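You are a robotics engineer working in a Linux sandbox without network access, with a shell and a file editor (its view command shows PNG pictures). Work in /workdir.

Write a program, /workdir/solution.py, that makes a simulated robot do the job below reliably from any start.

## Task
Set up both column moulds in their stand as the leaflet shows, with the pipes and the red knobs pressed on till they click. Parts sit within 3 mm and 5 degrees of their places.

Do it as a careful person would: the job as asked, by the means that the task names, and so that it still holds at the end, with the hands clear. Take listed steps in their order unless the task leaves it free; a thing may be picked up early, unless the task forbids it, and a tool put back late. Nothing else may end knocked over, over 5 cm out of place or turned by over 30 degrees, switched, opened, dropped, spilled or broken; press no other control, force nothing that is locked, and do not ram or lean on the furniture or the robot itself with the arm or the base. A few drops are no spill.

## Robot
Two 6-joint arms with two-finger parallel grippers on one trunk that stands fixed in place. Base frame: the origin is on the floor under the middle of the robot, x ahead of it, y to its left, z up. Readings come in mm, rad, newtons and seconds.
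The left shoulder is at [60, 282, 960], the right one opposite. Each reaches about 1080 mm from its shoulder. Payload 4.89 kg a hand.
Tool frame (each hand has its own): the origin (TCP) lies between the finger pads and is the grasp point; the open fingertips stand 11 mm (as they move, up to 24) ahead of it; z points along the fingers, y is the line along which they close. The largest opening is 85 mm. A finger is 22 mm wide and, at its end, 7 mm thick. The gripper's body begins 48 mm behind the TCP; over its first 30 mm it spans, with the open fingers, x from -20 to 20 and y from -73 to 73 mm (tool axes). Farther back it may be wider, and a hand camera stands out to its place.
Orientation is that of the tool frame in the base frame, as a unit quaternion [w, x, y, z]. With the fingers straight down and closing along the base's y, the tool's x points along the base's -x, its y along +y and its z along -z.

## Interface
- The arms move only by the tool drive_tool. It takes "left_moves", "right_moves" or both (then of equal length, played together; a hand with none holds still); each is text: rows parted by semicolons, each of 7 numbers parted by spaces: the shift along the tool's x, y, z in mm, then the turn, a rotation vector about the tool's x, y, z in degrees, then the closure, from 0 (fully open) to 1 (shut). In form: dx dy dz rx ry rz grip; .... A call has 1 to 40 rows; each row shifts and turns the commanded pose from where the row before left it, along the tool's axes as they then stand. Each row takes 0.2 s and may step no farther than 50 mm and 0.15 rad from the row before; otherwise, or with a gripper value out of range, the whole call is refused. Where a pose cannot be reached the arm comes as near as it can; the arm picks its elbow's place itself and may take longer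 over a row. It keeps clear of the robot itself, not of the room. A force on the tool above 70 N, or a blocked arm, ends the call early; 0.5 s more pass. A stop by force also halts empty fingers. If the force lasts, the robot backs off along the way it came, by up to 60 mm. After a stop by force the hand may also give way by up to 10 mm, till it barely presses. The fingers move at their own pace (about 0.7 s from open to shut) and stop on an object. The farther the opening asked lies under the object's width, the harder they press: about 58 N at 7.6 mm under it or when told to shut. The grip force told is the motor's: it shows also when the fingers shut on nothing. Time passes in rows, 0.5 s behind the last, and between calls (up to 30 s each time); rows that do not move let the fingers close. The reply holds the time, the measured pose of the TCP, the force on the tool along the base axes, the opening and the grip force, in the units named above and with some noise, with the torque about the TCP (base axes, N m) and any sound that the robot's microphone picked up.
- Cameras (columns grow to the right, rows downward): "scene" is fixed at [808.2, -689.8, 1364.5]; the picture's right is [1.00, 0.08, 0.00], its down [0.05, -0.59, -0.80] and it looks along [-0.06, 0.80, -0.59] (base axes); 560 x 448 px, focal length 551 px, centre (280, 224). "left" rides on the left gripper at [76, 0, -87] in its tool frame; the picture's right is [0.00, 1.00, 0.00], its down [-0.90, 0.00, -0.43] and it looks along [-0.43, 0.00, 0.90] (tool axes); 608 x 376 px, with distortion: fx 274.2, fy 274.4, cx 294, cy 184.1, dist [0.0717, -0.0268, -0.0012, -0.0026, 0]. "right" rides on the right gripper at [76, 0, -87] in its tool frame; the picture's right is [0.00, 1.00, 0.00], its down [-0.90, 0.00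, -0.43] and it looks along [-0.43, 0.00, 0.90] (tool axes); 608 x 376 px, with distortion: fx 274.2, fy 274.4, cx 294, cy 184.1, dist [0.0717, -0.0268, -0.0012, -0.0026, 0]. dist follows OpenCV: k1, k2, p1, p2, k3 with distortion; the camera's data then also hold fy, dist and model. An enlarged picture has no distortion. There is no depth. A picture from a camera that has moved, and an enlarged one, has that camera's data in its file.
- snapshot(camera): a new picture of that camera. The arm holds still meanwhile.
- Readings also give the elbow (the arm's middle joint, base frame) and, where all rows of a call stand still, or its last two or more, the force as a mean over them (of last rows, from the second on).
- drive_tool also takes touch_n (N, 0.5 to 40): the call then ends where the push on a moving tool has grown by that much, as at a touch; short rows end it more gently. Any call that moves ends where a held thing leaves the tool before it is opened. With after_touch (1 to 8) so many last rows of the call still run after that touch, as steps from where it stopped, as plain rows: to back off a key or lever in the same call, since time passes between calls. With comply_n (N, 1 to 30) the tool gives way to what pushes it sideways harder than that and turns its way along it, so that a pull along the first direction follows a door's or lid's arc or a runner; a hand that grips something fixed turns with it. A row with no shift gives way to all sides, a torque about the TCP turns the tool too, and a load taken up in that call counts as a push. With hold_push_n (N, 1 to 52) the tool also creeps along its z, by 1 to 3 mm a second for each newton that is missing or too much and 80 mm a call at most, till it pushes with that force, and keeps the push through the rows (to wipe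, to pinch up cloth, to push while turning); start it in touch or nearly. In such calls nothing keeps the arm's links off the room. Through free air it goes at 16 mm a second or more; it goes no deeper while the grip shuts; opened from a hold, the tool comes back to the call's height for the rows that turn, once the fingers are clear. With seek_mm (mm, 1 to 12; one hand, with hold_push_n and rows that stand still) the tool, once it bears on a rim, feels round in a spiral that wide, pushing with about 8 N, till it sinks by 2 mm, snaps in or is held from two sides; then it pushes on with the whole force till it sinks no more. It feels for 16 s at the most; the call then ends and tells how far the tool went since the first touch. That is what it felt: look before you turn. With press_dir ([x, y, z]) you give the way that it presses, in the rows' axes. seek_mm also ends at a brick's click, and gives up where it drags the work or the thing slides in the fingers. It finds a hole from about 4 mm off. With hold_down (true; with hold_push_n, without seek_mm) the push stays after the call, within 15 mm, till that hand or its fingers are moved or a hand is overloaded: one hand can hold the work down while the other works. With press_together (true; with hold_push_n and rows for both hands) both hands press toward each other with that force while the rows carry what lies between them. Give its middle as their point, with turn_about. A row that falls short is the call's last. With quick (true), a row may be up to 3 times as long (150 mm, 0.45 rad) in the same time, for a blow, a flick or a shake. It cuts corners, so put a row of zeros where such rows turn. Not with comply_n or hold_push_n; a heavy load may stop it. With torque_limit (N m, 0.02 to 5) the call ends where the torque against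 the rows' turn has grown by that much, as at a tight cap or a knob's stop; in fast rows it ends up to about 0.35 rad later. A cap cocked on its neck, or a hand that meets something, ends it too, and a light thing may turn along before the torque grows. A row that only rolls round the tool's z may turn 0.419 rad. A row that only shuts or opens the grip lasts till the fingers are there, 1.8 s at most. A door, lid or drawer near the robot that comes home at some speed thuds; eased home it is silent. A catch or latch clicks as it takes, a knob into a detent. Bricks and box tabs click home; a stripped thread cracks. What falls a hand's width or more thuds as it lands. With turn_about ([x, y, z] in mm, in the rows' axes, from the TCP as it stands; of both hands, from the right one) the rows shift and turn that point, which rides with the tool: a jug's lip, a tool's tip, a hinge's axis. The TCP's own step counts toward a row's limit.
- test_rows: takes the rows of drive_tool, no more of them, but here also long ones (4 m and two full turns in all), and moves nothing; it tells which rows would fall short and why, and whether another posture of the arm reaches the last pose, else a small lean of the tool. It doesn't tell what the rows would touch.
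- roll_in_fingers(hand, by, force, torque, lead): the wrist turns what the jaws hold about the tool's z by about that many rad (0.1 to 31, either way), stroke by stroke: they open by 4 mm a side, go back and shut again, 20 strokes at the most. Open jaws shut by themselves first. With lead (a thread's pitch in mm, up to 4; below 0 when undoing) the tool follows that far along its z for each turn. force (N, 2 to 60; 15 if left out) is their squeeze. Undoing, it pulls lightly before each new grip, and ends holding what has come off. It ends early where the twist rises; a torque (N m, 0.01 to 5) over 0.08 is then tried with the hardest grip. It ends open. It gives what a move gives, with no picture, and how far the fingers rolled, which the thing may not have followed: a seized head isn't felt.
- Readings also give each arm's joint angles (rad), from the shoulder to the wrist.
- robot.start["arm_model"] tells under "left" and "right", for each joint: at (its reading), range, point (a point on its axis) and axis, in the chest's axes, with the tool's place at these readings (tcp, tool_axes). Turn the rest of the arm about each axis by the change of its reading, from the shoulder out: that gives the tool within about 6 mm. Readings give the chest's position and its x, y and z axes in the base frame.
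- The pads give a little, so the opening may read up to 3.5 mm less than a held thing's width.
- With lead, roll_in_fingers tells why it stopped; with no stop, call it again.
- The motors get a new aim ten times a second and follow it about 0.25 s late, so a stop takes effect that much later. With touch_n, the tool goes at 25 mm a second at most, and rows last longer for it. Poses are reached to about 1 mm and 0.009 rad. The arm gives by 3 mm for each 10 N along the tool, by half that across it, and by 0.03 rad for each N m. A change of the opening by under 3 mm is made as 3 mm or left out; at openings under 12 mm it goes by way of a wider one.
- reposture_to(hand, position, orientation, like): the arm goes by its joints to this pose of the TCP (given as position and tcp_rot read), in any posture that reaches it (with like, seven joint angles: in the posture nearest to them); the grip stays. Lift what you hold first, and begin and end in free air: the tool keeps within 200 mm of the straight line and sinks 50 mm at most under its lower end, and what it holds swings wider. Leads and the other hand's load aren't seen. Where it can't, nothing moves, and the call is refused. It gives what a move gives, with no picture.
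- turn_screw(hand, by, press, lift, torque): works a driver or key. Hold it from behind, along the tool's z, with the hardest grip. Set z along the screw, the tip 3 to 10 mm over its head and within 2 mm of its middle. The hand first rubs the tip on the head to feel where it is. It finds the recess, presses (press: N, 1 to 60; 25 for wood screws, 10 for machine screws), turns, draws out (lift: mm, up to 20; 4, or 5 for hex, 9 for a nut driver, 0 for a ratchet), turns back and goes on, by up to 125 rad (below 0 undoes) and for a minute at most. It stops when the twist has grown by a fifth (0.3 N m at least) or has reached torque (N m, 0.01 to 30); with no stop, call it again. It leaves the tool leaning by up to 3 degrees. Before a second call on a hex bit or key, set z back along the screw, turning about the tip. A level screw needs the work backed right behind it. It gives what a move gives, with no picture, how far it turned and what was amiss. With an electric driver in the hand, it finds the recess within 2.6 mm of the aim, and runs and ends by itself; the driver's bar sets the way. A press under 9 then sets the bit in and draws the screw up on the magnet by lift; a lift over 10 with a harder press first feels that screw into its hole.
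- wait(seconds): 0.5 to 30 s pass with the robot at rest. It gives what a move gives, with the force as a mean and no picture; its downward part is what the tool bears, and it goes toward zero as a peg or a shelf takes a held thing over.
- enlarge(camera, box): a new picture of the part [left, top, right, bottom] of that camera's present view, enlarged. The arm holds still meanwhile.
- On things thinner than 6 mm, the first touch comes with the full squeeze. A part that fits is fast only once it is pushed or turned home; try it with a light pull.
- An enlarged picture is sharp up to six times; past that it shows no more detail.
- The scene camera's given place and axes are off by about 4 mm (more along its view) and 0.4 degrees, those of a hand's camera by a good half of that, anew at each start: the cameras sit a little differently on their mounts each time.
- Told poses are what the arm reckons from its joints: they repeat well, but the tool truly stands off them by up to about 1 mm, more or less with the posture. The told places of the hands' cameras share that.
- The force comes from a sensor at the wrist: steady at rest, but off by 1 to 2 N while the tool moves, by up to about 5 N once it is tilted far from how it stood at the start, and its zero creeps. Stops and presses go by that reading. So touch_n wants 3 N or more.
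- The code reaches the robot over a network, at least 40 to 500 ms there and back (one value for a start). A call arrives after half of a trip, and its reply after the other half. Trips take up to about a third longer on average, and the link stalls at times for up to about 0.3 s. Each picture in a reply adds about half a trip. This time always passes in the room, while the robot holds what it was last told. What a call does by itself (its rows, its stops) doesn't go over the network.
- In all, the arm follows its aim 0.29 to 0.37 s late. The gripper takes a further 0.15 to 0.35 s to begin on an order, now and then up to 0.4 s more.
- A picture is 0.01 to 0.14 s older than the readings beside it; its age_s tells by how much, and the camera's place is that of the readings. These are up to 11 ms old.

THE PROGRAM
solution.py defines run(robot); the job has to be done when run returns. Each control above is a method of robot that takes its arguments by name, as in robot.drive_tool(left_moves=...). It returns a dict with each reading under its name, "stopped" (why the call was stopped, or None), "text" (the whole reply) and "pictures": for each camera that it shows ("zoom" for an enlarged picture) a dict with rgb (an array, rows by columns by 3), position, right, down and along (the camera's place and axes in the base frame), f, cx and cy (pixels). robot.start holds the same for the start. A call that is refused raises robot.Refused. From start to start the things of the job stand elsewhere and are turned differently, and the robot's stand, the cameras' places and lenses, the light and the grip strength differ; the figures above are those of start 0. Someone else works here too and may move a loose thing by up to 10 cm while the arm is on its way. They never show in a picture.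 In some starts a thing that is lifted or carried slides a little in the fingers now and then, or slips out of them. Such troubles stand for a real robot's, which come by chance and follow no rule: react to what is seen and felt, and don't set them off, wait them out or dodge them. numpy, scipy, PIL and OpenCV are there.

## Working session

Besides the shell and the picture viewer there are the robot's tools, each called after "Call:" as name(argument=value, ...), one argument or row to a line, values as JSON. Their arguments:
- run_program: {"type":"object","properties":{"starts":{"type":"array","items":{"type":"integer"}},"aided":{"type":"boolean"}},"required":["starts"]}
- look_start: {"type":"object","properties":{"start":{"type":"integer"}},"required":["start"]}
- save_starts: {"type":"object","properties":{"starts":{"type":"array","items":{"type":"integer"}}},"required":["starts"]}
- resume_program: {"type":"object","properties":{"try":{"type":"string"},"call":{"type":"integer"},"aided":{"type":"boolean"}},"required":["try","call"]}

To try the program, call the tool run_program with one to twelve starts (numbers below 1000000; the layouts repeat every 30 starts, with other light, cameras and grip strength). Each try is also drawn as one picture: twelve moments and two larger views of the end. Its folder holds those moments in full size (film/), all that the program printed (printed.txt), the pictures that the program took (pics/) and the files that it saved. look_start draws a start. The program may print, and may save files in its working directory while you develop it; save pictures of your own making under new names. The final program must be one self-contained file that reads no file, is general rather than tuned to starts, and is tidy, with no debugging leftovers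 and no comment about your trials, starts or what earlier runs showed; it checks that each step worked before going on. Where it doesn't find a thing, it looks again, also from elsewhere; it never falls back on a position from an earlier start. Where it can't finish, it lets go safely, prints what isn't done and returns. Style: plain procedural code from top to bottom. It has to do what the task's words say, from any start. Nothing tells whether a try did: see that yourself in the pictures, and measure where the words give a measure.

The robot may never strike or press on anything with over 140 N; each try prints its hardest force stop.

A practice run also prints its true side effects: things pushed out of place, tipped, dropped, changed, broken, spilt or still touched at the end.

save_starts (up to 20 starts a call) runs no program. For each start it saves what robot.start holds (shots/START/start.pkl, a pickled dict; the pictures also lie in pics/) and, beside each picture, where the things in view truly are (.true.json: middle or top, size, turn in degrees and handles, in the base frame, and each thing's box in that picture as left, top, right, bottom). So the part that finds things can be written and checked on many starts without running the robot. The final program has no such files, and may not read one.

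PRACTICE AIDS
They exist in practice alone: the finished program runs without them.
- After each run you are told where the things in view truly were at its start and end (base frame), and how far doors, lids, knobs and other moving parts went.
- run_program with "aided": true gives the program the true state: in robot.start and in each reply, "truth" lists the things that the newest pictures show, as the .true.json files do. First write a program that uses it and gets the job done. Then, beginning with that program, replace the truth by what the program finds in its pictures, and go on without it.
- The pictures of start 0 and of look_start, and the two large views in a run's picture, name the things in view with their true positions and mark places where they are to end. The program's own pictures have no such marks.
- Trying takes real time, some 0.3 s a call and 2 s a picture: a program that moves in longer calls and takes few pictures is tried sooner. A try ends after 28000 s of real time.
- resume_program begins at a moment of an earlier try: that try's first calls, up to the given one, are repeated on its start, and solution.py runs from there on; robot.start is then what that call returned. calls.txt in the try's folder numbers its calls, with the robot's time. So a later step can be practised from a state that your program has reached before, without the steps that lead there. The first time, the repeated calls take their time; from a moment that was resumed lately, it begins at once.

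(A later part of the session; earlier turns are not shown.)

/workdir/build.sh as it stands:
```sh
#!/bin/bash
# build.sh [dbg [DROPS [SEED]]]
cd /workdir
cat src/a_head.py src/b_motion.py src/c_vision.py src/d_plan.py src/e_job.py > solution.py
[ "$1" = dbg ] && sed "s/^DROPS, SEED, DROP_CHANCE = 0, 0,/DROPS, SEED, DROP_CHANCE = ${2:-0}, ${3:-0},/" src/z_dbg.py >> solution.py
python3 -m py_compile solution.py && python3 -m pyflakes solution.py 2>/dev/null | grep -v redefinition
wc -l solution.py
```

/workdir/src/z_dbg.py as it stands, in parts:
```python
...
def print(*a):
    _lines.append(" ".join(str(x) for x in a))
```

Call:
run_program(
  starts=[231,232,233,234,235,236,237],
)

```text
start 231: the program ran to its end; ended at 821 s after 518 calls; force stops 0; side effects: none; picture: runs/043_start231/film.png
truly, at the start (base frame, mm): column stand middle [603.0, 60.0, 750.0], turned 16.0 degrees; end cup middle [527.0, 367.0, 761.0], turned -70.0 degrees; pull rod middle [677.0, -81.0, 826.0], turned -179.0 degrees; guide lid middle [575.0, -95.0, 758.0], turned -116.0 degrees; end cup middle [513.0, 236.0, 760.0], turned 56.0 degrees; pull rod middle [666.0, -228.0, 826.0], turned -87.0 degrees; guide lid middle [584.0, -279.0, 758.0], turned -133.0 degrees; column pipe middle [596.0, 391.0, 774.0], turned 167.0 degrees; pull knob middle [459.0, -106.0, 760.0], turned -78.0 degrees; column pipe middle [575.0, 280.0, 774.0], turned -128.0 degrees; pull knob middle [494.0, -238.0, 760.0], turned 93.0 degrees; rod board middle [578.0, -181.0, 744.0], turned -87.0 degrees; pipe board middle [593.0, 336.0, 744.0], turned -70.0 degrees; face cloth middle [761.0, -507.0, 760.0], its own corners [[780.0, -434.0, 745.0], [705.0, -496.0, 743.0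], [739.0, -651.0, 743.0], [857.0, -446.0, 745.0]], 35% lying open; column mould leaflet middle [917.0, 92.0, 873.0], turned -105.0 degrees
truly, at the end (base frame, mm): column stand middle [603.0, 60.0, 750.0], turned 16.0 degrees; end cup middle [654.0, 75.0, 760.0], turned -73.0 degrees; pull rod middle [555.0, 46.0, 829.0], turned 179.0 degrees; guide lid middle [554.0, 46.0, 864.0], turned -117.0 degrees; end cup middle [554.0, 46.0, 760.0], turned 126.0 degrees; pull rod middle [654.0, 76.0, 829.0], turned -77.0 degrees; guide lid middle [654.0, 75.0, 864.0], turned -117.0 degrees; column pipe middle [554.0, 46.0, 807.0], turned 126.0 degrees; pull knob middle [555.0, 46.0, 906.0], turned -70.0 degrees; column pipe middle [654.0, 75.0, 807.0], turned -171.0 degrees; pull knob middle [654.0, 76.0, 906.0], turned 99.0 degrees
Both moulds are set up.

start 232: the program ran to its end; ended at 1023 s after 548 calls; force stops 0; side effects: none; picture: runs/043_start232/film.png
truly, at the start (base frame, mm): column stand middle [500.0, 49.0, 750.0], turned -95.0 degrees; end cup middle [385.0, 409.0, 761.0], turned -92.0 degrees; pull rod middle [317.0, 19.0, 752.0], turned -179.0 degrees; guide lid middle [458.0, -134.0, 758.0], turned 83.0 degrees; end cup middle [361.0, 279.0, 761.0], turned -24.0 degrees; pull rod middle [525.0, -242.0, 826.0], turned -90.0 degrees; guide lid middle [434.0, -261.0, 758.0], turned -115.0 degrees; column pipe middle [480.0, 388.0, 774.0], turned 26.0 degrees; pull knob middle [394.0, -137.0, 760.0], turned -81.0 degrees; column pipe middle [525.0, 176.0, 765.0], turned -100.0 degrees; pull knob middle [352.0, -242.0, 760.0], turned 90.0 degrees; rod board middle [440.0, -190.0, 744.0], turned -90.0 degrees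; column mould leaflet middle [761.0, -30.0, 873.0], turned -84.0 degrees; pipe board middle [435.0, 355.0, 744.0], turned -92.0 degrees; face cloth middle [611.0, -507.0, 760.0], its own corners [[630.0, -434.0, 745.0], [555.0, -496.0, 743.0], [589.0, -651.0, 743.0], [707.0, -446.0, 745.0]], 35% lying open
truly, at the end (base frame, mm): column stand middle [500.0, 49.0, 750.0], turned -95.0 degrees; end cup middle [505.0, 102.0, 760.0], turned -122.0 degrees; pull rod middle [497.0, -3.0, 829.0], turned -175.0 degrees; guide lid middle [497.0, -3.0, 864.0], turned 68.0 degrees; end cup middle [497.0, -3.0, 760.0], turned -7.0 degrees; pull rod middle [505.0, 103.0, 829.0], turned -69.0 degrees; guide lid middle [505.0, 102.0, 864.0], turned -111.0 degrees; column pipe middle [505.0, 102.0, 807.0], turned 115.0 degrees; pull knob middle [497.0, -3.0, 906.0], turned -87.0 degrees; column pipe middle [497.0, -3.0, 807.0], turned 130.0 degrees; pull knob middle [505.0, 103.0, 906.0], turned 110.0 degrees; face cloth middle [611.0, -507.0, 760.0], its own corners [[630.0, -434.0, 745.0], [555.0, -496.0, 743.0], [589.0, -651.0, 743.0], [707.0, -446.0, 745.0]], 35% lying open; pipe board middle [435.0, 355.0, 744.0], turned -92.0 degrees
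A cup slipped out of the left hand.
Both moulds are set up.

start 233: the program ran to its end; ended at 1026 s after 585 calls; force stops 0; side effects: none; picture: runs/043_start233/film.png
truly, at the start (base frame, mm): column stand middle [502.0, 44.0, 750.0], turned 56.0 degrees; end cup middle [414.0, 387.0, 761.0], turned -103.0 degrees; pull rod middle [600.0, -130.0, 826.0], turned 133.0 degrees; guide lid middle [502.0, -148.0, 758.0], turned 4.0 degrees; end cup middle [398.0, 293.0, 761.0], turned 87.0 degrees; pull rod middle [576.0, -245.0, 826.0], turned -86.0 degrees; guide lid middle [473.0, -269.0, 758.0], turned 5.0 degrees; column pipe middle [517.0, 408.0, 774.0], turned 119.0 degrees; pull knob middle [322.0, -226.0, 751.0], turned 66.0 degrees; column pipe middle [473.0, 244.0, 774.0], turned -137.0 degrees; pull knob middle [404.0, -257.0, 760.0], turned 94.0 degrees; face cloth middle [661.0, -507.0, 760.0], its own corners [[681.0, -433.0, 745.0], [605.0, -496.0, 743.0], [639.0, -650.0, 743.0], [758.0, -446.0, 745.0]], 35% lying open; column mould leaflet middle [813.0, 134.0, 873.0], turned -75.0 degrees; pipe board middle [453.0, 325.0, 744.0], turned -103.0 degrees; rod board middle [488.0, -199.0, 744.0], turned -86.0 degrees
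truly, at the end (base frame, mm): column stand middle [502.0, 44.0, 750.0], turned 56.0 degrees; end cup middle [532.0, 87.0, 760.0], turned -108.0 degrees; pull rod middle [474.0, 2.0, 829.0], turned 129.0 degrees; guide lid middle [533.0, 87.0, 864.0], turned 9.0 degrees; end cup middle [474.0, 1.0, 760.0], turned 83.0 degrees; pull rod middle [533.0, 87.0, 829.0], turned -69.0 degrees; guide lid middle [474.0, 2.0, 864.0], turned 16.0 degrees; column pipe middle [474.0, 1.0, 807.0], turned 140.0 degrees; pull knob middle [474.0, 2.0, 906.0], turned 55.0 degrees; column pipe middle [532.0, 87.0, 807.0], turned 161.0 degrees; pull knob middle [533.0, 87.0, 906.0], turned 98.0 degrees; pipe board middle [453.0, 325.0, 744.0], turned -103.0 degrees; face cloth middle [661.0, -507.0, 760.0], its own corners [[681.0, -433.0, 745.0], [605.0, -496.0, 743.0], [639.0, -650.0, 743.0], [758.0, -446.0, 745.0]], 35% lying open
A lid slipped out of the right hand.
Both moulds are set up.

start 234: the program ran to its end; ended at 836 s after 524 calls; force stops 0; side effects: none; picture: runs/043_start234/film.png
truly, at the start (base frame, mm): column stand middle [571.0, 57.0, 750.0], turned -108.0 degrees; end cup middle [440.0, 405.0, 761.0], turned -103.0 degrees; pull rod middle [590.0, -164.0, 826.0], turned -110.0 degrees; guide lid middle [359.0, -91.0, 756.0], turned -103.0 degrees; end cup middle [389.0, 283.0, 761.0], turned -80.0 degrees; pull rod middle [570.0, -241.0, 826.0], turned -88.0 degrees; guide lid middle [462.0, -214.0, 758.0], turned -10.0 degrees; column pipe middle [568.0, 390.0, 774.0], turned 137.0 degrees; pull knob middle [376.0, -182.0, 760.0], turned 9.0 degrees; column pipe middle [486.0, 266.0, 774.0], turned -117.0 degrees;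 pull knob middle [397.0, -245.0, 760.0], turned 92.0 degrees; rod board middle [483.0, -191.0, 744.0], turned -88.0 degrees; column mould leaflet middle [814.0, -19.0, 873.0], turned -79.0 degrees; face cloth middle [661.0, -507.0, 760.0], its own corners [[680.0, -434.0, 745.0], [605.0, -496.0, 743.0], [639.0, -651.0, 743.0], [757.0, -446.0, 745.0]], 35% lying open; pipe board middle [479.0, 343.0, 744.0], turned -103.0 degrees
truly, at the end (base frame, mm): column stand middle [571.0, 57.0, 750.0], turned -108.0 degrees; end cup middle [556.0, 7.0, 760.0], turned -125.0 degrees; pull rod middle [556.0, 6.0, 829.0], turned -110.0 degrees; guide lid middle [556.0, 6.0, 864.0], turned 178.0 degrees; end cup middle [588.0, 107.0, 760.0], turned -73.0 degrees; pull rod middle [589.0, 108.0, 829.0], turned -75.0 degrees; guide lid middle [588.0, 107.0, 864.0], turned -12.0 degrees; column pipe middle [556.0, 7.0, 807.0], turned 139.0 degrees; pull knob middle [556.0, 6.0, 906.0], turned 6.0 degrees; column pipe middle [588.0, 107.0, 807.0], turned -159.0 degrees; pull knob middle [589.0, 108.0, 906.0], turned 96.0 degrees; pipe board middle [479.0, 343.0, 744.0], turned -103.0 degrees; face cloth middle [661.0, -507.0, 760.0], its own corners [[680.0, -434.0, 745.0], [605.0, -496.0, 743.0], [639.0, -651.0, 743.0], [757.0, -446.0, 745.0]], 35% lying open
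Both moulds are set up.

start 235: the program ran to its end; ended at 872 s after 510 calls; force stops 2, the hardest at 70 N; side effects: none; picture: runs/043_start235/film.png
truly, at the start (base frame, mm): column stand middle [452.0, 53.0, 750.0], turned 157.0 degrees; end cup middle [345.0, 328.0, 761.0], turned -89.0 degrees; pull rod middle [271.0, -219.0, 826.0], turned -39.0 degrees; guide lid middle [351.0, -154.0, 758.0], turned -72.0 degrees; end cup middle [355.0, 192.0, 761.0], turned -175.0 degrees; pull rod middle [476.0, -289.0, 826.0], turned -91.0 degrees; guide lid middle [386.0, -288.0, 758.0], turned -91.0 degrees; column pipe middle [421.0, 369.0, 774.0], turned -133.0 degrees; pull knob middle [355.0, -348.0, 751.0], turned 12.0 degrees; column pipe middle [446.0, 256.0, 774.0], turned -76.0 degrees; pull knob middle [303.0, -287.0, 760.0], turned 89.0 degrees; column mould leaflet middle [702.0, 24.0, 873.0], turned -92.0 degrees; face cloth middle [561.0, -557.0, 760.0], its own corners [[581.0, -483.0, 745.0], [505.0, -546.0, 743.0], [539.0, -700.0, 743.0], [658.0, -496.0, 745.0]], 35% lying open; rod board middle [392.0, -236.0, 744.0], turned -91.0 degrees; pipe board middle [397.0, 277.0, 744.0], turned -89.0 degrees
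truly, at the end (base frame, mm): column stand middle [452.0, 53.0, 750.0], turned 157.0 degrees; end cup middle [500.0, 33.0, 760.0], turned -107.0 degrees; pull rod middle [500.0, 34.0, 829.0], turned -43.0 degrees; guide lid middle [405.0, 74.0, 864.0], turned -69.0 degrees; end cup middle [405.0, 74.0, 760.0], turned -168.0 degrees; pull rod middle [405.0, 75.0, 829.0], turned -66.0 degrees; guide lid middle [500.0, 34.0, 864.0], turned -79.0 degrees; column pipe middle [500.0, 33.0, 807.0], turned 163.0 degrees; pull knob middle [500.0, 34.0, 906.0], turned 83.0 degrees; column pipe middle [405.0, 74.0, 807.0], turned 130.0 degrees; pull knob middle [405.0, 75.0, 906.0], turned 101.0 degrees; face cloth middle [561.0, -557.0, 760.0], its own corners [[581.0, -483.0, 745.0], [505.0, -546.0, 743.0], [539.0, -700.0, 743.0], [658.0, -496.0, 745.0]], 35% lying open
Both moulds are set up.

start 236: the program ran to its end; ended at 1020 s after 609 calls; force stops 0; side effects: none; picture: runs/043_start236/film.png
truly, at the start (base frame, mm): column stand middle [483.0, 120.0, 750.0], turned -70.0 degrees; end cup middle [305.0, 436.0, 761.0], turned -84.0 degrees; pull rod middle [477.0, 48.0, 765.0], turned 179.0 degrees; guide lid middle [373.0, -116.0, 758.0], turned -145.0 degrees; end cup middle [370.0, 303.0, 761.0], turned -173.0 degrees; pull rod middle [475.0, -202.0, 826.0], turned -93.0 degrees; guide lid middle [477.0, -125.0, 758.0], turned -178.0 degrees; column pipe middle [279.0, 294.0, 774.0], turned 154.0 degrees; pull knob middle [286.0, 8.0, 751.0], turned -106.0 degrees; column pipe middle [522.0, 364.0, 765.0], turned 19.0 degrees; pull knob middle [302.0, -193.0, 760.0], turned 87.0 degrees; column mould leaflet middle [693.0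, 155.0, 873.0], turned -88.0 degrees; rod board middle [393.0, -146.0, 744.0], turned -93.0 degrees; face cloth middle [561.0, -457.0, 760.0], its own corners [[580.0, -384.0, 745.0], [505.0, -446.0, 743.0], [539.0, -601.0, 743.0], [657.0, -396.0, 745.0]], 35% lying open; pipe board middle [362.0, 390.0, 744.0], turned -84.0 degrees
truly, at the end (base frame, mm): column stand middle [483.0, 120.0, 750.0], turned -70.0 degrees; end cup middle [466.0, 169.0, 760.0], turned -107.0 degrees; pull rod middle [467.0, 169.0, 829.0], turned 67.0 degrees; guide lid middle [503.0, 71.0, 864.0], turned -165.0 degrees; end cup middle [502.0, 71.0, 760.0], turned -176.0 degrees; pull rod middle [503.0, 71.0, 829.0], turned -84.0 degrees; guide lid middle [466.0, 169.0, 864.0], turned -162.0 degrees; column pipe middle [502.0, 71.0, 807.0], turned -47.0 degrees; pull knob middle [467.0, 169.0, 906.0], turned -153.0 degrees; column pipe middle [466.0, 169.0, 807.0], turned 47.0 degrees; pull knob middle [503.0, 71.0, 906.0], turned 71.0 degrees; face cloth middle [561.0, -457.0, 760.0], its own corners [[580.0, -384.0, 745.0], [505.0, -446.0, 743.0], [539.0, -601.0, 743.0], [657.0, -396.0, 745.0]], 35% lying open; pipe board middle [362.0, 390.0, 744.0], turned -84.0 degrees
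Both moulds are set up.

start 237: the program ran to its end; ended at 1066 s after 593 calls; force stops 0; side effects: none; picture: runs/043_start237/film.png
truly, at the start (base frame, mm): column stand middle [658.0, 58.0, 750.0], turned 19.0 degrees; end cup middle [513.0, 397.0, 761.0], turned -105.0 degrees; pull rod middle [693.0, -128.0, 826.0], turned -16.0 degrees; guide lid middle [602.0, -134.0, 758.0], turned -76.0 degrees; end cup middle [518.0, 312.0, 761.0], turned 84.0 degrees; pull rod middle [675.0, -275.0, 826.0], turned -95.0 degrees; guide lid middle [580.0, -286.0, 758.0], turned -107.0 degrees; column pipe middle [640.0, 385.0, 774.0], turned -132.0 degrees; pull knob middle [483.0, -145.0, 760.0], turned -71.0 degrees; column pipe middle [604.0, 260.0, 774.0], turned 169.0 degrees; pull knob middle [502.0, -260.0, 760.0], turned 85.0 degrees; rod board middle [594.0, -216.0, 744.0], turned -95.0 degrees; column mould leaflet middle [919.0, 145.0, 873.0], turned -99.0 degrees; pipe board middle [550.0, 334.0, 744.0], turned -105.0 degrees; face cloth middle [761.0, -507.0, 760.0], its own corners [[780.0, -434.0, 745.0], [705.0, -496.0, 743.0], [739.0, -651.0, 743.0], [857.0, -446.0, 745.0]], 35% lying open
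truly, at the end (base frame, mm): column stand middle [593.0, 54.0, 750.0], turned 20.0 degrees; end cup middle [642.0, 72.0, 760.0], turned -116.0 degrees; pull rod middle [545.0, 36.0, 829.0], turned -8.0 degrees; guide lid middle [545.0, 36.0, 864.0], turned -80.0 degrees; end cup middle [544.0, 36.0, 760.0], turned 67.0 degrees; pull rod middle [643.0, 72.0, 829.0], turned -71.0 degrees; guide lid middle [643.0, 72.0, 864.0], turned -94.0 degrees; column pipe middle [544.0, 36.0, 807.0], turned 161.0 degrees; pull knob middle [545.0, 36.0, 906.0], turned -89.0 degrees; column pipe middle [642.0, 72.0, 807.0], turned 161.0 degrees; pull knob middle [643.0, 72.0, 906.0], turned 85.0 degrees; pipe board middle [550.0, 334.0, 744.0], turned -105.0 degrees
Both moulds are set up.
```

```bash
cd /workdir; awk '{print $4,$5,$6,$7,$8,$9}' runs/043_start235/calls.txt | sort | uniq -c | sort -rn | head; grep -vE "s (drive_tool|enlarge|test_rows)$" runs/043_start235/calls.txt | head -20; ls runs/043_start235/film; cat runs/043_start235/printed.txt
```

```text
    246 drive_tool     
    157 enlarge     
    107 test_rows     
00_0s.png
01_27s.png
02_85s.png
03_112s.png
04_141s.png
05_199s.png
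06_290s.png
07_362s.png
08_450s.png
09_554s.png
10_763s.png
11_872s.png
Both moulds are set up.
```

View /workdir/runs/043_start235/film.png

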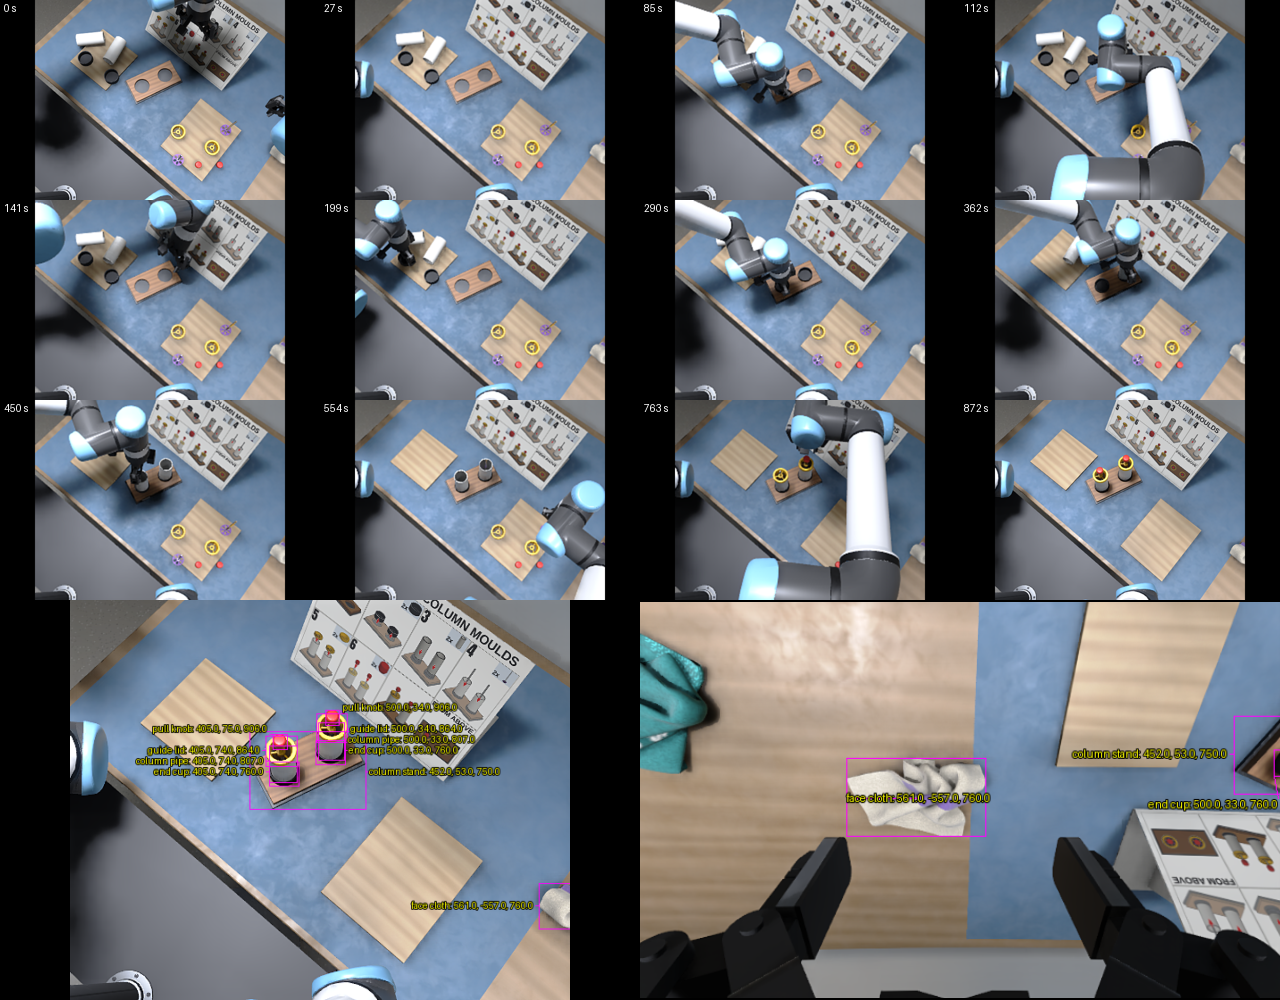

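View /workdir/runs/043_start237/film.png

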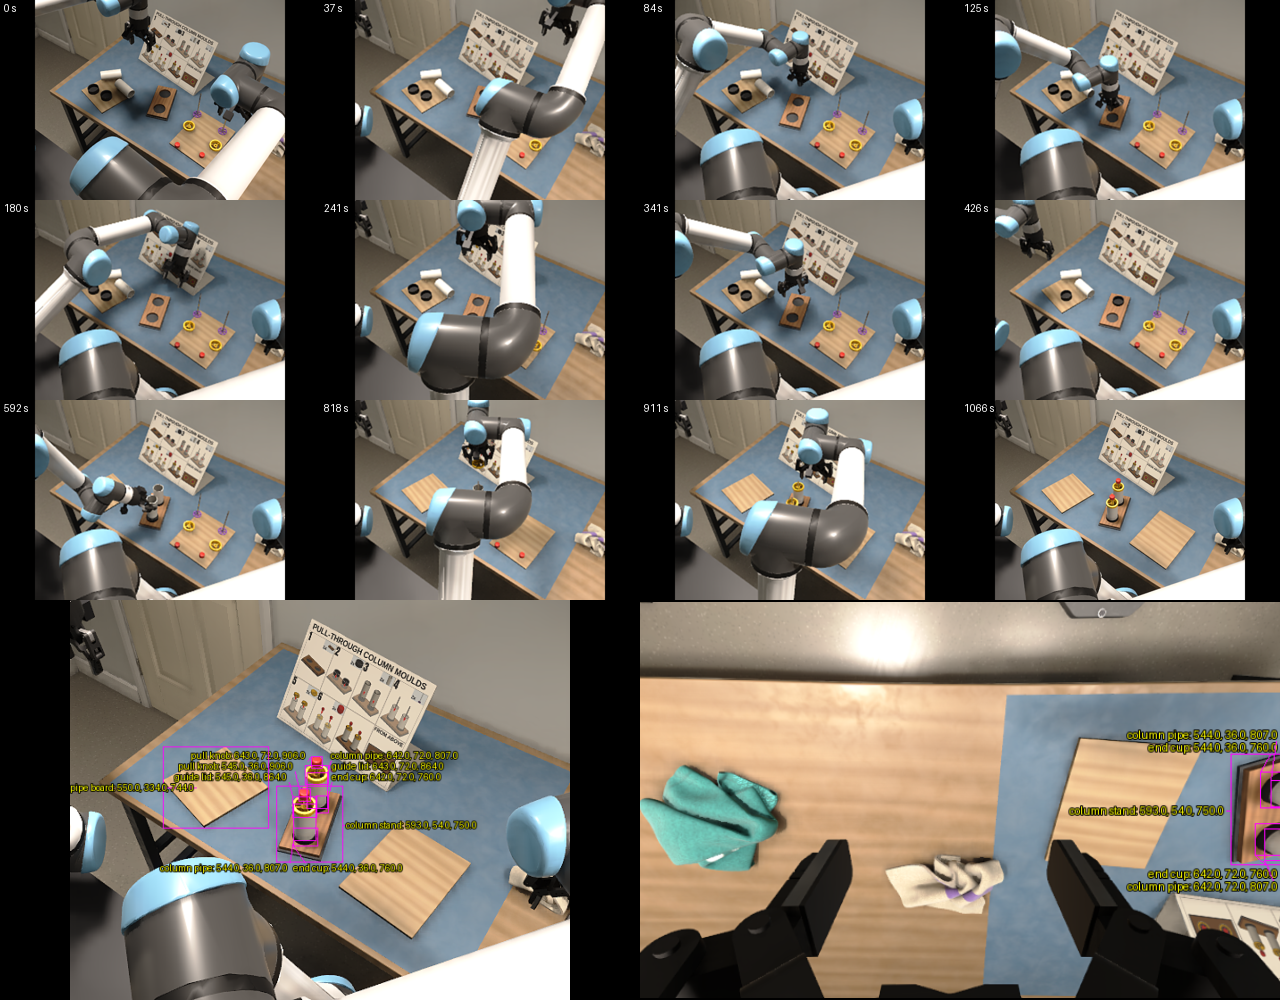

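```bash
cd /workdir; ./build.sh dbg
```

```text
1952 solution.py
```

Call:
run_program(
  starts=[235,237],
  aided=true,
)

```text
start 235: the program ran to its end; ended at 837 s after 504 calls; force stops 0; side effects: none; picture: runs/044_start235/film.png
truly, at the start (base frame, mm): column stand middle [452.0, 53.0, 750.0], turned 157.0 degrees; end cup middle [345.0, 328.0, 761.0], turned -89.0 degrees; pull rod middle [271.0, -219.0, 826.0], turned -39.0 degrees; guide lid middle [351.0, -154.0, 758.0], turned -72.0 degrees; end cup middle [355.0, 192.0, 761.0], turned -175.0 degrees; pull rod middle [476.0, -289.0, 826.0], turned -91.0 degrees; guide lid middle [386.0, -288.0, 758.0], turned -91.0 degrees; column pipe middle [421.0, 369.0, 774.0], turned -133.0 degrees; pull knob middle [355.0, -348.0, 751.0], turned 12.0 degrees; column pipe middle [446.0, 256.0, 774.0], turned -76.0 degrees; pull knob middle [303.0, -287.0, 760.0], turned 89.0 degrees; column mould leaflet middle [702.0, 24.0, 873.0], turned -92.0 degrees; face cloth middle [561.0, -557.0, 760.0], its own corners [[581.0, -483.0, 745.0], [505.0, -546.0, 743.0], [539.0, -700.0, 743.0], [658.0, -496.0, 745.0]], 35% lying open; rod board middle [392.0, -236.0, 744.0], turned -91.0 degrees; pipe board middle [397.0, 277.0, 744.0], turned -89.0 degrees
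truly, at the end (base frame, mm): column stand middle [452.0, 53.0, 750.0], turned 157.0 degrees; end cup middle [500.0, 34.0, 760.0], turned -105.0 degrees; pull rod middle [500.0, 35.0, 829.0], turned -33.0 degrees; guide lid middle [405.0, 73.0, 864.0], turned -74.0 degrees; end cup middle [405.0, 73.0, 760.0], turned -162.0 degrees; pull rod middle [406.0, 73.0, 829.0], turned -66.0 degrees; guide lid middle [500.0, 34.0, 864.0], turned -102.0 degrees; column pipe middle [500.0, 34.0, 807.0], turned 161.0 degrees; pull knob middle [500.0, 35.0, 906.0], turned 80.0 degrees; column pipe middle [405.0, 73.0, 807.0], turned 130.0 degrees; pull knob middle [406.0, 73.0, 906.0], turned 108.0 degrees; face cloth middle [561.0, -557.0, 760.0], its own corners [[581.0, -483.0, 745.0], [505.0, -546.0, 743.0], [539.0, -700.0, 743.0], [658.0, -496.0, 745.0]], 35% lying open
cpu 68s rss 353 Both moulds are set up. |

start 237: the program ran to its end; ended at 954 s after 557 calls; force stops 0; side effects: none; picture: runs/044_start237/film.png
truly, at the start (base frame, mm): column stand middle [658.0, 58.0, 750.0], turned 19.0 degrees; end cup middle [513.0, 397.0, 761.0], turned -105.0 degrees; pull rod middle [693.0, -128.0, 826.0], turned -16.0 degrees; guide lid middle [602.0, -134.0, 758.0], turned -76.0 degrees; end cup middle [518.0, 312.0, 761.0], turned 84.0 degrees; pull rod middle [675.0, -275.0, 826.0], turned -95.0 degrees; guide lid middle [580.0, -286.0, 758.0], turned -107.0 degrees; column pipe middle [640.0, 385.0, 774.0], turned -132.0 degrees; pull knob middle [483.0, -145.0, 760.0], turned -71.0 degrees; column pipe middle [604.0, 260.0, 774.0], turned 169.0 degrees; pull knob middle [502.0, -260.0, 760.0], turned 85.0 degrees; rod board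 middle [594.0, -216.0, 744.0], turned -95.0 degrees; column mould leaflet middle [919.0, 145.0, 873.0], turned -99.0 degrees; pipe board middle [550.0, 334.0, 744.0], turned -105.0 degrees; face cloth middle [761.0, -507.0, 760.0], its own corners [[780.0, -434.0, 745.0], [705.0, -496.0, 743.0], [739.0, -651.0, 743.0], [857.0, -446.0, 745.0]], 35% lying open
truly, at the end (base frame, mm): column stand middle [658.0, 58.0, 750.0], turned 19.0 degrees; end cup middle [708.0, 75.0, 760.0], turned -116.0 degrees; pull rod middle [608.0, 41.0, 829.0], turned -12.0 degrees; guide lid middle [608.0, 41.0, 864.0], turned -78.0 degrees; end cup middle [609.0, 41.0, 760.0], turned 72.0 degrees; pull rod middle [709.0, 75.0, 829.0], turned -71.0 degrees; guide lid middle [708.0, 75.0, 864.0], turned -85.0 degrees; column pipe middle [609.0, 41.0, 807.0], turned 161.0 degrees; pull knob middle [608.0, 41.0, 906.0], turned -68.0 degrees; column pipe middle [708.0, 75.0, 807.0], turned 176.0 degrees; pull knob middle [709.0, 75.0, 906.0], turned 90.0 degrees; pipe board middle [550.0, 334.0, 744.0], turned -105.0 degrees
cpu 72s rss 344 Both moulds are set up. | carry! insert! is_seated! lose!
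```

```bash
cd /workdir; ./build.sh; cmp solution.py tmp/clean_040.py && echo restored; ls runs/043_start237/pics | sed 's/^[0-9]*_//' | sort | uniq -c; ls runs/043_start237/pics | head -70 | tr '\n' ' '; echo; python3 - <<'E'
for run in ('043_start235','044_start235'):
    L=[l.split() for l in open(f'/workdir/runs/{run}/calls.txt')]
    t0=0; out=[]
    for n,t,_,c in L:
        t=float(t); out.append({'drive_tool':f'{t-t0:.1f}','enlarge':'E','test_rows':'t'}[c]+(f'[{n}@{t:.0f}]' if int(n)%20==0 else '')); t0=t
    print(run,' '.join(out)); print()
E
```

```text
1774 solution.py
restored
      1 left.json
      1 left.png
      1 right.json
      1 right.png
      1 scene.json
      1 scene.png
    180 zoom.json
    180 zoom.png
000_left.json 000_left.png 000_right.json 000_right.png 000_scene.json 000_scene.png 011_zoom.json 011_zoom.png 012_zoom.json 012_zoom.png 015_zoom.json 015_zoom.png 016_zoom.json 016_zoom.png 020_zoom.json 020_zoom.png 021_zoom.json 021_zoom.png 025_zoom.json 025_zoom.png 026_zoom.json 026_zoom.png 032_zoom.json 032_zoom.png 033_zoom.json 033_zoom.png 037_zoom.json 037_zoom.png 038_zoom.json 038_zoom.png 041_zoom.json 041_zoom.png 042_zoom.json 042_zoom.png 046_zoom.json 046_zoom.png 047_zoom.json 047_zoom.png 087_zoom.json 087_zoom.png 091_zoom.json 091_zoom.png 094_zoom.json 094_zoom.png 097_zoom.json 097_zoom.png 101_zoom.json 101_zoom.png 108_zoom.json 108_zoom.png 112_zoom.json 112_zoom.png 115_zoom.json 115_zoom.png 118_zoom.json 118_zoom.png 122_zoom.json 122_zoom.png 125_zoom.json 125_zoom.png 126_zoom.json 126_zoom.png 130_zoom.json 130_zoom.png 131_zoom.json 131_zoom.png 134_zoom.json 134_zoom.png 135_zoom.json 135_zoom.png 
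043_start235 2.0 1.7 t 4.0 t 2.0 t 2.4 E E t 2.3 E E t 2.2 E E t 2.1[20@22] E E t 3.6 t 2.4 E E t 2.3 E E t 2.4 E E t 2.1 E E[40@40] t 3.5 t 4.1 2.1 2.9 1.4 3.6 1.6 t 2.3 2.9 1.4 3.5 1.7 t 4.0 t 3.6 E[60@105] t 2.4 E t 3.0 E t 3.3 E t 3.2 E t 4.5 2.1 t 3.3 E t 2.4[80@133] E t 3.0 E t 3.3 E t 3.3 E t 2.7 E E t 2.3 E E t 1.8[100@174] E E t 2.3 E E t 1.9 E E t 2.2 E E t t 2.4 E 1.6 6.3[120@199] 2.3 t 5.5 E E E 6.5 1.8 2.5 1.8 t 1.4 E E E 6.4 1.9 1.5 1.5 3.6[140@238] 1.5 1.7 1.6 t 1.8 E E t 2.3 E E t 2.3 E E t 2.3 E E t[160@261] t 2.9 E 1.6 6.3 2.3 t 2.7 E E E 6.4 1.9 3.6 1.7 1.7 1.4 t 1.8 E[180@297] E t 2.3 E E t 2.9 E E t 2.2 E E t t 3.4 E 1.5 6.3 2.5[200@323] t 6.3 E E E 4.2 1.8 4.6 1.5 1.6 t 2.6 1.5 7.1 1.4 4.3 2.4 2.5 2.5 2.5[220@372] 1.1 2.1 t 2.1 E E t 2.3 E E t 2.1 E E t 2.3 E E t t[240@390] 2.5 E 1.8 6.3 2.3 t 5.5 E E E 4.2 1.9 4.6 1.6 1.7 t 2.5 1.4 7.1 4.1[260@439] 2.4 2.5 2.4 1.4 2.0 t 2.7 E E t 2.3 E E t 3.1 t 2.5 E E t[280@464] 2.2 E E t t 2.9 E 1.9 6.4 1.9 t 6.3 E E E 4.2 1.8 8.9 8.1 1.6[300@519] 1.7 2.1 t 2.1 E E t 2.3 E E t 2.9 E E t 2.2 E E t t[320@540] 2.5 E 2.2 6.5 1.7 t 6.5 E E E 4.2 1.9 8.8 8.1 1.7 1.7 1.9 t 2.1 E[340@592] E t 2.3 E E t 3.1 E E t 2.3 E E t t 2.5 E 1.6 6.5 2.3[360@620] t 4.7 E E E 6.5 1.9 1.4 8.9 1.5 1.7 1.6 1.5 t 1.9 E E t 2.3 E[380@657] E t 2.4 E E t 2.3 E E t t 2.5 E 1.6 6.5 1.6 t 4.0 E E[400@688] E 6.4 1.9 1.4 1.5 8.9 1.9 1.4 1.7 1.5 t 1.8 E E t 2.3 E E t 3.4[420@724] E E t 2.3 E E t t 2.3 E 1.8 6.4 1.7 t 6.2 E E E 3.9 1.9[440@756] 3.6 1.7 1.6 t 1.5 1.6 3.1 3.8 2.5 2.4 2.5 1.2 1.5 1.9 t 2.0 E E t 2.3[460@790] E E t 3.0 E E t 4.0 E E t t 4.5 E 1.8 6.3 2.3 t 6.4 E[480@823] E E 3.9 1.9 1.4 1.5 3.5 1.7 1.6 t 1.6 1.7 2.9 1.4 4.1 2.5 2.4 1.2 1.4 2.1[500@861] t 2.1 E E t 2.2 E E t 4.6

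044_start235 2.0 1.7 t 4.1 t 2.0 t 2.5 E E t 2.3 E E t 2.3 E E t 2.1[20@22] E E t 3.6 t 2.5 E E t 2.2 E E t 2.3 E E t 2.1 E E[40@40] t 3.4 t 4.0 2.1 2.9 3.4 1.6 t 2.3 2.9 1.4 1.5 3.4 1.7 t 4.0 1.5 t 3.7[60@97] E t 2.4 E t 3.1 E t 3.2 E t 3.3 E t 4.5 2.2 t 3.3 E t[80@123] 2.5 E t 3.1 E t 3.2 E t 3.3 E t 2.6 E E t 2.3 E E t[100@157] 1.9 E E t 2.2 E E t 1.9 E E t 2.3 E E t t 2.7 E 1.6[120@177] 6.3 1.6 t 5.5 E E E 6.5 1.8 1.5 1.5 3.4 1.7 1.6 1.5 t 1.9 E E t[140@214] 2.3 E E t 2.3 E E t 2.3 E E t t 2.9 E 1.6 6.3 1.6 t 2.6[160@244] E E E 6.5 1.9 1.4 3.7 1.5 1.7 1.4 t 1.8 E E t 2.2 E E t 2.4[180@272] E E t 2.3 E E t t 3.4 E 2.0 6.5 2.3 t 6.1 E E E 4.1 1.8[200@305] 4.7 1.7 1.6 t 2.7 1.5 7.0 4.2 2.4 2.5 2.5 2.4 2.1 1.5 t 2.0 E E t 2.2[220@347] E E t 2.0 E E t 2.2 E E t t 2.4 E 1.6 6.3 2.3 t 5.5 E[240@375] E E 4.1 1.8 1.5 4.4 1.5 1.6 t 2.5 1.4 7.1 4.0 2.4 2.5 2.5 2.4 2.1 1.4 t[260@419] 2.7 E E t 2.3 E E t 3.1 t 2.5 E E t 2.3 E E t t 2.4[280@443] E 2.0 6.2 1.9 t 6.3 E E E 4.2 1.9 8.9 8.2 1.6 1.7 1.8 t 2.2 E E[300@492] t 2.3 E E t 2.9 E E t 2.3 E E t t 2.5 E 2.0 6.3 1.6 t[320@519] 6.5 E E E 4.3 1.8 8.9 8.3 1.7 1.7 1.8 t 2.1 E E t 2.3 E E t[340@561] 3.1 E E t 2.2 E E t t 2.7 E 1.6 6.5 2.3 t 4.7 E E E 6.4[360@597] 1.8 1.5 1.5 8.9 1.7 1.5 1.7 1.4 t 1.9 E E t 2.2 E E t 2.4 E E[380@627] t 2.2 E E t t 2.7 E 1.6 6.4 2.3 t 4.0 E E E 6.3 1.9 1.5 8.8[400@672] 1.9 1.5 1.7 1.2 t 1.8 E E t 2.3 E E t 3.4 E E t 2.2 E E[420@692] t t 2.3 E 1.8 6.5 1.6 t 6.2 E E E 4.0 1.9 1.4 1.5 3.4 1.5 1.7 t[440@730] 1.5 1.6 2.9 3.9 2.5 2.4 2.5 1.2 1.5 1.9 t 2.0 E E t 2.2 E E t 2.7[460@761] E E t 4.1 E E t t 4.6 E 2.3 6.5 2.3 t 6.7 E E E 3.9 1.9[480@798] 3.6 1.6 1.7 t 1.7 1.7 2.8 4.0 2.5 2.4 1.2 1.4 1.9 t 2.1 E E t 2.2 E[500@830] E t 4.7 1.4
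```

```bash
cd /workdir; grep -nE "heard|press\(|touch\(|feel_top|fit_one|get_bear|drive " runs/044_start235/trace.txt | cut -c1-150; head -75 runs/043_start237/calls.txt | awk '{printf "%s:%s:%s ", $1,$2,substr($4,1,1)}'
```

```text
3:      drive left {'touch_n': 5} at [359.4,52.5,784.2] off [-0.3,-0.1,13.3] F[0.0, 0.2, 0.8] op 2.6 stopped in row 13 (left hand): the force on the t
4:73    touch([359.7,52.6,756.7]) -> left [0s]
5:      drive left {'touch_n': 5} at [543.8,51.5,784.2] off [0.2,0.5,13.3] F[0.1, 0.0, 0.6] op 2.6 stopped in row 14 (left hand): the force on the too
6:86    touch([543.6,51.0,756.7]) -> left [0s]
7:88   feel_top() -> 760.05 [0s]
8:      drive left {} at [416.7,517.8,1131.1] off [-3.3,-2.2,1.1] F[-0.2, -0.4, -0.6] op 2.6 fell short
12:137 get_bearings() -> True [30s]
36:      drive left {'touch_n': 4} at [501.5,31.2,782.6] off [-0.1,-0.1,3.8] F[0.0, -0.7, 0.3] op 57.6 stopped in row 14 (left hand): the force on the
42:217 fit_one(cup,0) -> None [3s]
52:      drive left {'touch_n': 4} at [404.2,72.2,783.1] off [-0.3,-0.6,3.7] F[0.4, 0.0, 0.5] op 57.6 stopped in row 15 (left hand): the force on the 
58:269 fit_one(cup,1) -> None [5s]
73:      drive left {'touch_n': 4} at [494.9,34.8,837.9] off [-0.3,0.2,5.8] F[0.8, 2.3, 2.9] op 48.6 stopped in row 20 (left hand): the force on the t
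75:      drive left {'touch_n': 5} at [500.2,32.0,810.9] off [0.5,-0.1,10.2] F[-0.1, -0.2, 0.8] op 85.1 stopped in row 17 (left hand): the force on th
76:329    touch([499.7,32.1,861.7]) -> left [0s]
77:       338.4 heard: snap
78:      drive left {} at [499.4,32.1,919.6] off [-2.5,1.5,-17.1] F[-0.1, 0.4, -0.3] op 85.1 fell short
79:342   press(left,pipe,0,[15,24,32,39,45,51]) -> None [0s]
84:347 fit_one(pipe,0) -> None [2s]
99:      drive left {'touch_n': 4} at [401.8,76.7,839.4] off [0.1,-0.3,6.2] F[3.3, 2.5, 2.2] op 48.6 stopped in row 18 (left hand): the force on the t
101:      drive left {'touch_n': 5} at [404.1,72.2,810.8] off [0.2,-0.6,10.2] F[0.1, -0.1, 0.7] op 84.8 stopped in row 16 (left hand): the force on th
102:406    touch([403.9,72.8,861.6]) -> left [0s]
103:       415.6 heard: snap
104:      drive left {} at [403.8,72.8,921.4] off [-2.1,1.5,-15.2] F[0.5, 0.2, -0.4] op 85.1 fell short
105:419   press(left,pipe,1,[15,24,32,39,45,51]) -> None [0s]
110:425 fit_one(pipe,1) -> None [2s]
125:      drive right {'touch_n': 4} at [496.9,29.7,906.5] off [-2.3,-1.8,6.4] F[1.0, 1.1, 0.5] op 6.1 stopped in row 37 (right hand): the force on th
131:495 fit_one(rod,0) -> None [5s]
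146:      drive right {'touch_n': 4} at [404.3,72.7,905.1] off [1.5,1.3,6.2] F[0.1, 0.7, 0.2] op 6.1 stopped in row 38 (right hand): the force on the 
152:560 fit_one(rod,1) -> None [4s]
164:      drive right {'touch_n': 4} at [497.9,31.1,882.4] off [-0.4,-0.3,4.5] F[0.2, 0.9, 1.4] op 56.0 stopped in row 5 (right hand): the force on th
171:623 fit_one(lid,0) -> None [4s]
183:      drive right {'touch_n': 4} at [405.0,72.8,882.2] off [1.0,0.3,4.3] F[0.7, 0.5, 1.4] op 56.0 stopped in row 6 (right hand): the force on the 
190:683 fit_one(lid,1) -> None [5s]
202:      drive right {'touch_n': 4} at [500.0,32.1,930.9] off [0.2,0.3,4.8] F[0.3, 0.4, 1.5] op 23.7 stopped in row 14 (right hand): the force on the
204:      drive right {'touch_n': 5} at [498.1,30.6,942.1] off [0.3,-0.4,11.5] F[0.3, 0.4, 3.3] op 2.9 stopped in row 16 (right hand): the force on th
205:740    touch([497.8,31.0,916.4]) -> right [0s]
206:       747.3 heard: snap
207:      drive right {} at [497.8,31.4,975.5] off [-2.0,-0.5,-15.9] F[0.9, 0.9, 0.1] op 2.6 stopped in row 3 (right hand): the held thing left the to
208:750   press(right,knob,0,[15,24,32,39,45,51]) -> None [0s]
213:757 fit_one(knob,0) -> None [3s]
225:      drive right {'touch_n': 4} at [406.9,74.4,927.6] off [0.2,0.4,5.7] F[0.0, 0.9, 1.4] op 23.7 stopped in row 14 (right hand): the force on the
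227:      drive right {'touch_n': 5} at [405.1,72.8,941.9] off [0.5,0.1,11.3] F[0.3, 1.2, 1.2] op 1.9 stopped in row 16 (right hand): the force on the
228:815    touch([404.6,72.7,916.4]) -> right [0s]
229:       820.1 heard: snap
230:      drive right {} at [404.4,72.3,979.8] off [-1.0,-1.4,-11.6] F[1.0, 1.3, 0.8] op 1.9 stopped in row 3 (right hand): the held thing left the to
231:823   press(right,knob,1,[15,24,32,39,45,51]) -> None [0s]
236:830 fit_one(knob,1) -> None [2s]
237:      drive right {} at [417.1,-520.8,1129.6] off [-2.9,-0.8,-0.4] F[0.9, 1.7, 0.4] op 84.8 fell short
1:1.7:d 2:3.4:d 3:3.8:t 4:7.2:d 5:7.5:t 6:9.9:d 7:10.2:t 8:12.8:d 9:13.1:e 10:13.5:e 11:14.1:t 12:16.9:d 13:17.2:e 14:17.7:e 15:18.2:t 16:20.7:d 17:21.1:e 18:21.6:e 19:22.1:t 20:24.8:d 21:25.3:e 22:25.7:e 23:26.4:t 24:29.7:d 25:30.1:t 26:33.2:d 27:33.5:e 28:34.0:e 29:34.5:t 30:37.2:d 31:37.6:e 32:38.0:e 33:38.6:t 34:40.9:d 35:41.2:e 36:41.8:e 37:42.2:t 38:44.4:d 39:44.7:e 40:45.2:e 41:69.5:t 42:73.4:d 43:73.8:t 44:78.1:d 45:80.5:d 46:83.8:d 47:85.3:d 48:91.1:d 49:92.8:d 50:93.2:t 51:95.7:d 52:98.6:d 53:102.6:d 54:104.3:d 55:104.7:t 56:107.1:d 57:110.3:d 58:111.9:d 59:117.6:d 60:119.3:d 61:119.7:t 62:122.1:d 63:125.3:d 64:129.1:d 65:130.9:d 66:131.3:t 67:135.4:d 68:135.8:t 69:139.9:d 70:140.2:e 71:140.7:t 72:143.3:d 73:143.6:e 74:144.1:t 75:147.2:d 
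```

```bash
cd /workdir; cat > solution.py <<'E'
def run(robot):
    print(robot.start["stopped"])
    print(robot.start["text"][:900])
E
```

```text
(no output)
```

Call:
resume_program(
  try="043_start235",
  call=221,
)

```text
start 235: the program ran to its end; ended at 373 s after 0 calls; force stops 1, the hardest at 70 N; side effects: column pipe0 is still touched; picture: runs/045_start235/film.png
truly, at the start (base frame, mm): column stand middle [452.0, 53.0, 750.0], turned 157.0 degrees; end cup middle [345.0, 328.0, 761.0], turned -89.0 degrees; pull rod middle [271.0, -219.0, 826.0], turned -39.0 degrees; guide lid middle [351.0, -154.0, 758.0], turned -72.0 degrees; end cup middle [355.0, 192.0, 761.0], turned -175.0 degrees; pull rod middle [476.0, -289.0, 826.0], turned -91.0 degrees; guide lid middle [386.0, -288.0, 758.0], turned -91.0 degrees; column pipe middle [421.0, 369.0, 774.0], turned -133.0 degrees; pull knob middle [355.0, -348.0, 751.0], turned 12.0 degrees; column pipe middle [446.0, 256.0, 774.0], turned -76.0 degrees; pull knob middle [303.0, -287.0, 760.0], turned 89.0 degrees; column mould leaflet middle [702.0, 24.0, 873.0], turned -92.0 degrees; face cloth middle [561.0, -557.0, 760.0], its own corners [[581.0, -483.0, 745.0], [505.0, -546.0, 743.0], [539.0, -700.0, 743.0], [658.0, -496.0, 745.0]], 35% lying open; rod board middle [392.0, -236.0, 744.0], turned -91.0 degrees; pipe board middle [397.0, 277.0, 744.0], turned -89.0 degrees
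truly, at the end (base frame, mm): column stand middle [452.0, 53.0, 750.0], turned 157.0 degrees; end cup middle [500.0, 32.0, 761.0], turned -108.0 degrees; pull rod middle [271.0, -219.0, 826.0], turned -39.0 degrees; guide lid middle [351.0, -154.0, 758.0], turned -72.0 degrees; end cup middle [404.0, 73.0, 760.0], turned -167.0 degrees; pull rod middle [476.0, -289.0, 826.0], turned -91.0 degrees; guide lid middle [386.0, -288.0, 758.0], turned -91.0 degrees; column pipe middle [501.0, 32.0, 807.0], turned 162.0 degrees; pull knob middle [355.0, -348.0, 751.0], turned 12.0 degrees; column pipe middle [446.0, 256.0, 774.0], turned -76.0 degrees; pull knob middle [303.0, -287.0, 760.0], turned 89.0 degrees; column mould leaflet middle [702.0, 24.0, 873.0], turned -92.0 degrees; pipe board middle [397.0, 277.0, 744.0], turned -89.0 degrees; rod board middle [392.0, -236.0, 744.0], turned -91.0 degrees; face cloth middle [561.0, -557.0, 760.0], its own corners [[581.0, -483.0, 745.0], [505.0, -546.0, 743.0], [539.0, -700.0, 743.0], [658.0, -496.0, 745.0]], 35% lying open
stopped in row 3 (left hand): the force on the tool passed its limit at 70 N (the readings are from after the stop); the commanded pose is now the measured one
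time: 372.7
left_position: [502.3, 31.2, 809.8]
left_tcp_rot: [0.006, 0.257, 0.966, -0.001]
left_force: [-0.1, 0.5, 2.6]
left_mean force: [-2.08, 1.29, 41.95]
left_moment: [0.02, 0.04, 0.01]
left_opening: 85.1
left_finger_force: 0.0
left_joint angles: [0.492, 0.492, 0.0, 1.89, 2.395, 1.573, -0.028]
left_elbow: [233.9, 319.3, 1334.9]
right_position: [420.1, -519.8, 1130.1]
right_tcp_rot: [0.0, 0.0, 1.0, 0.002]
right_force: [1.2, 0.2, -0.7]
right_mean force: [0.45, 1.03, -0.86]
right_moment: [-0.04, 0.21, -0.06]
right_opening: 85.1
right_finger_force: 0.0
right_joint angles: [-0.639, -0.342, 0.0, 1.883, 1.539, 1.569, -0.639]
right_elbow: [-50.0, -328.7, 1360.1]
left joints allow a turn about the tool's z of: [2.967, -2.967]
chest position: [-0.2, 0.0, 960.0]
chest axes: [[1.0, -0.0001, 0.0002], [0.0001, 1.0, 0.0], [-0.0002, 0.0, 1.0]]
heard: snap
stops so far: 1, the hardest at 70 N
stoppe
```

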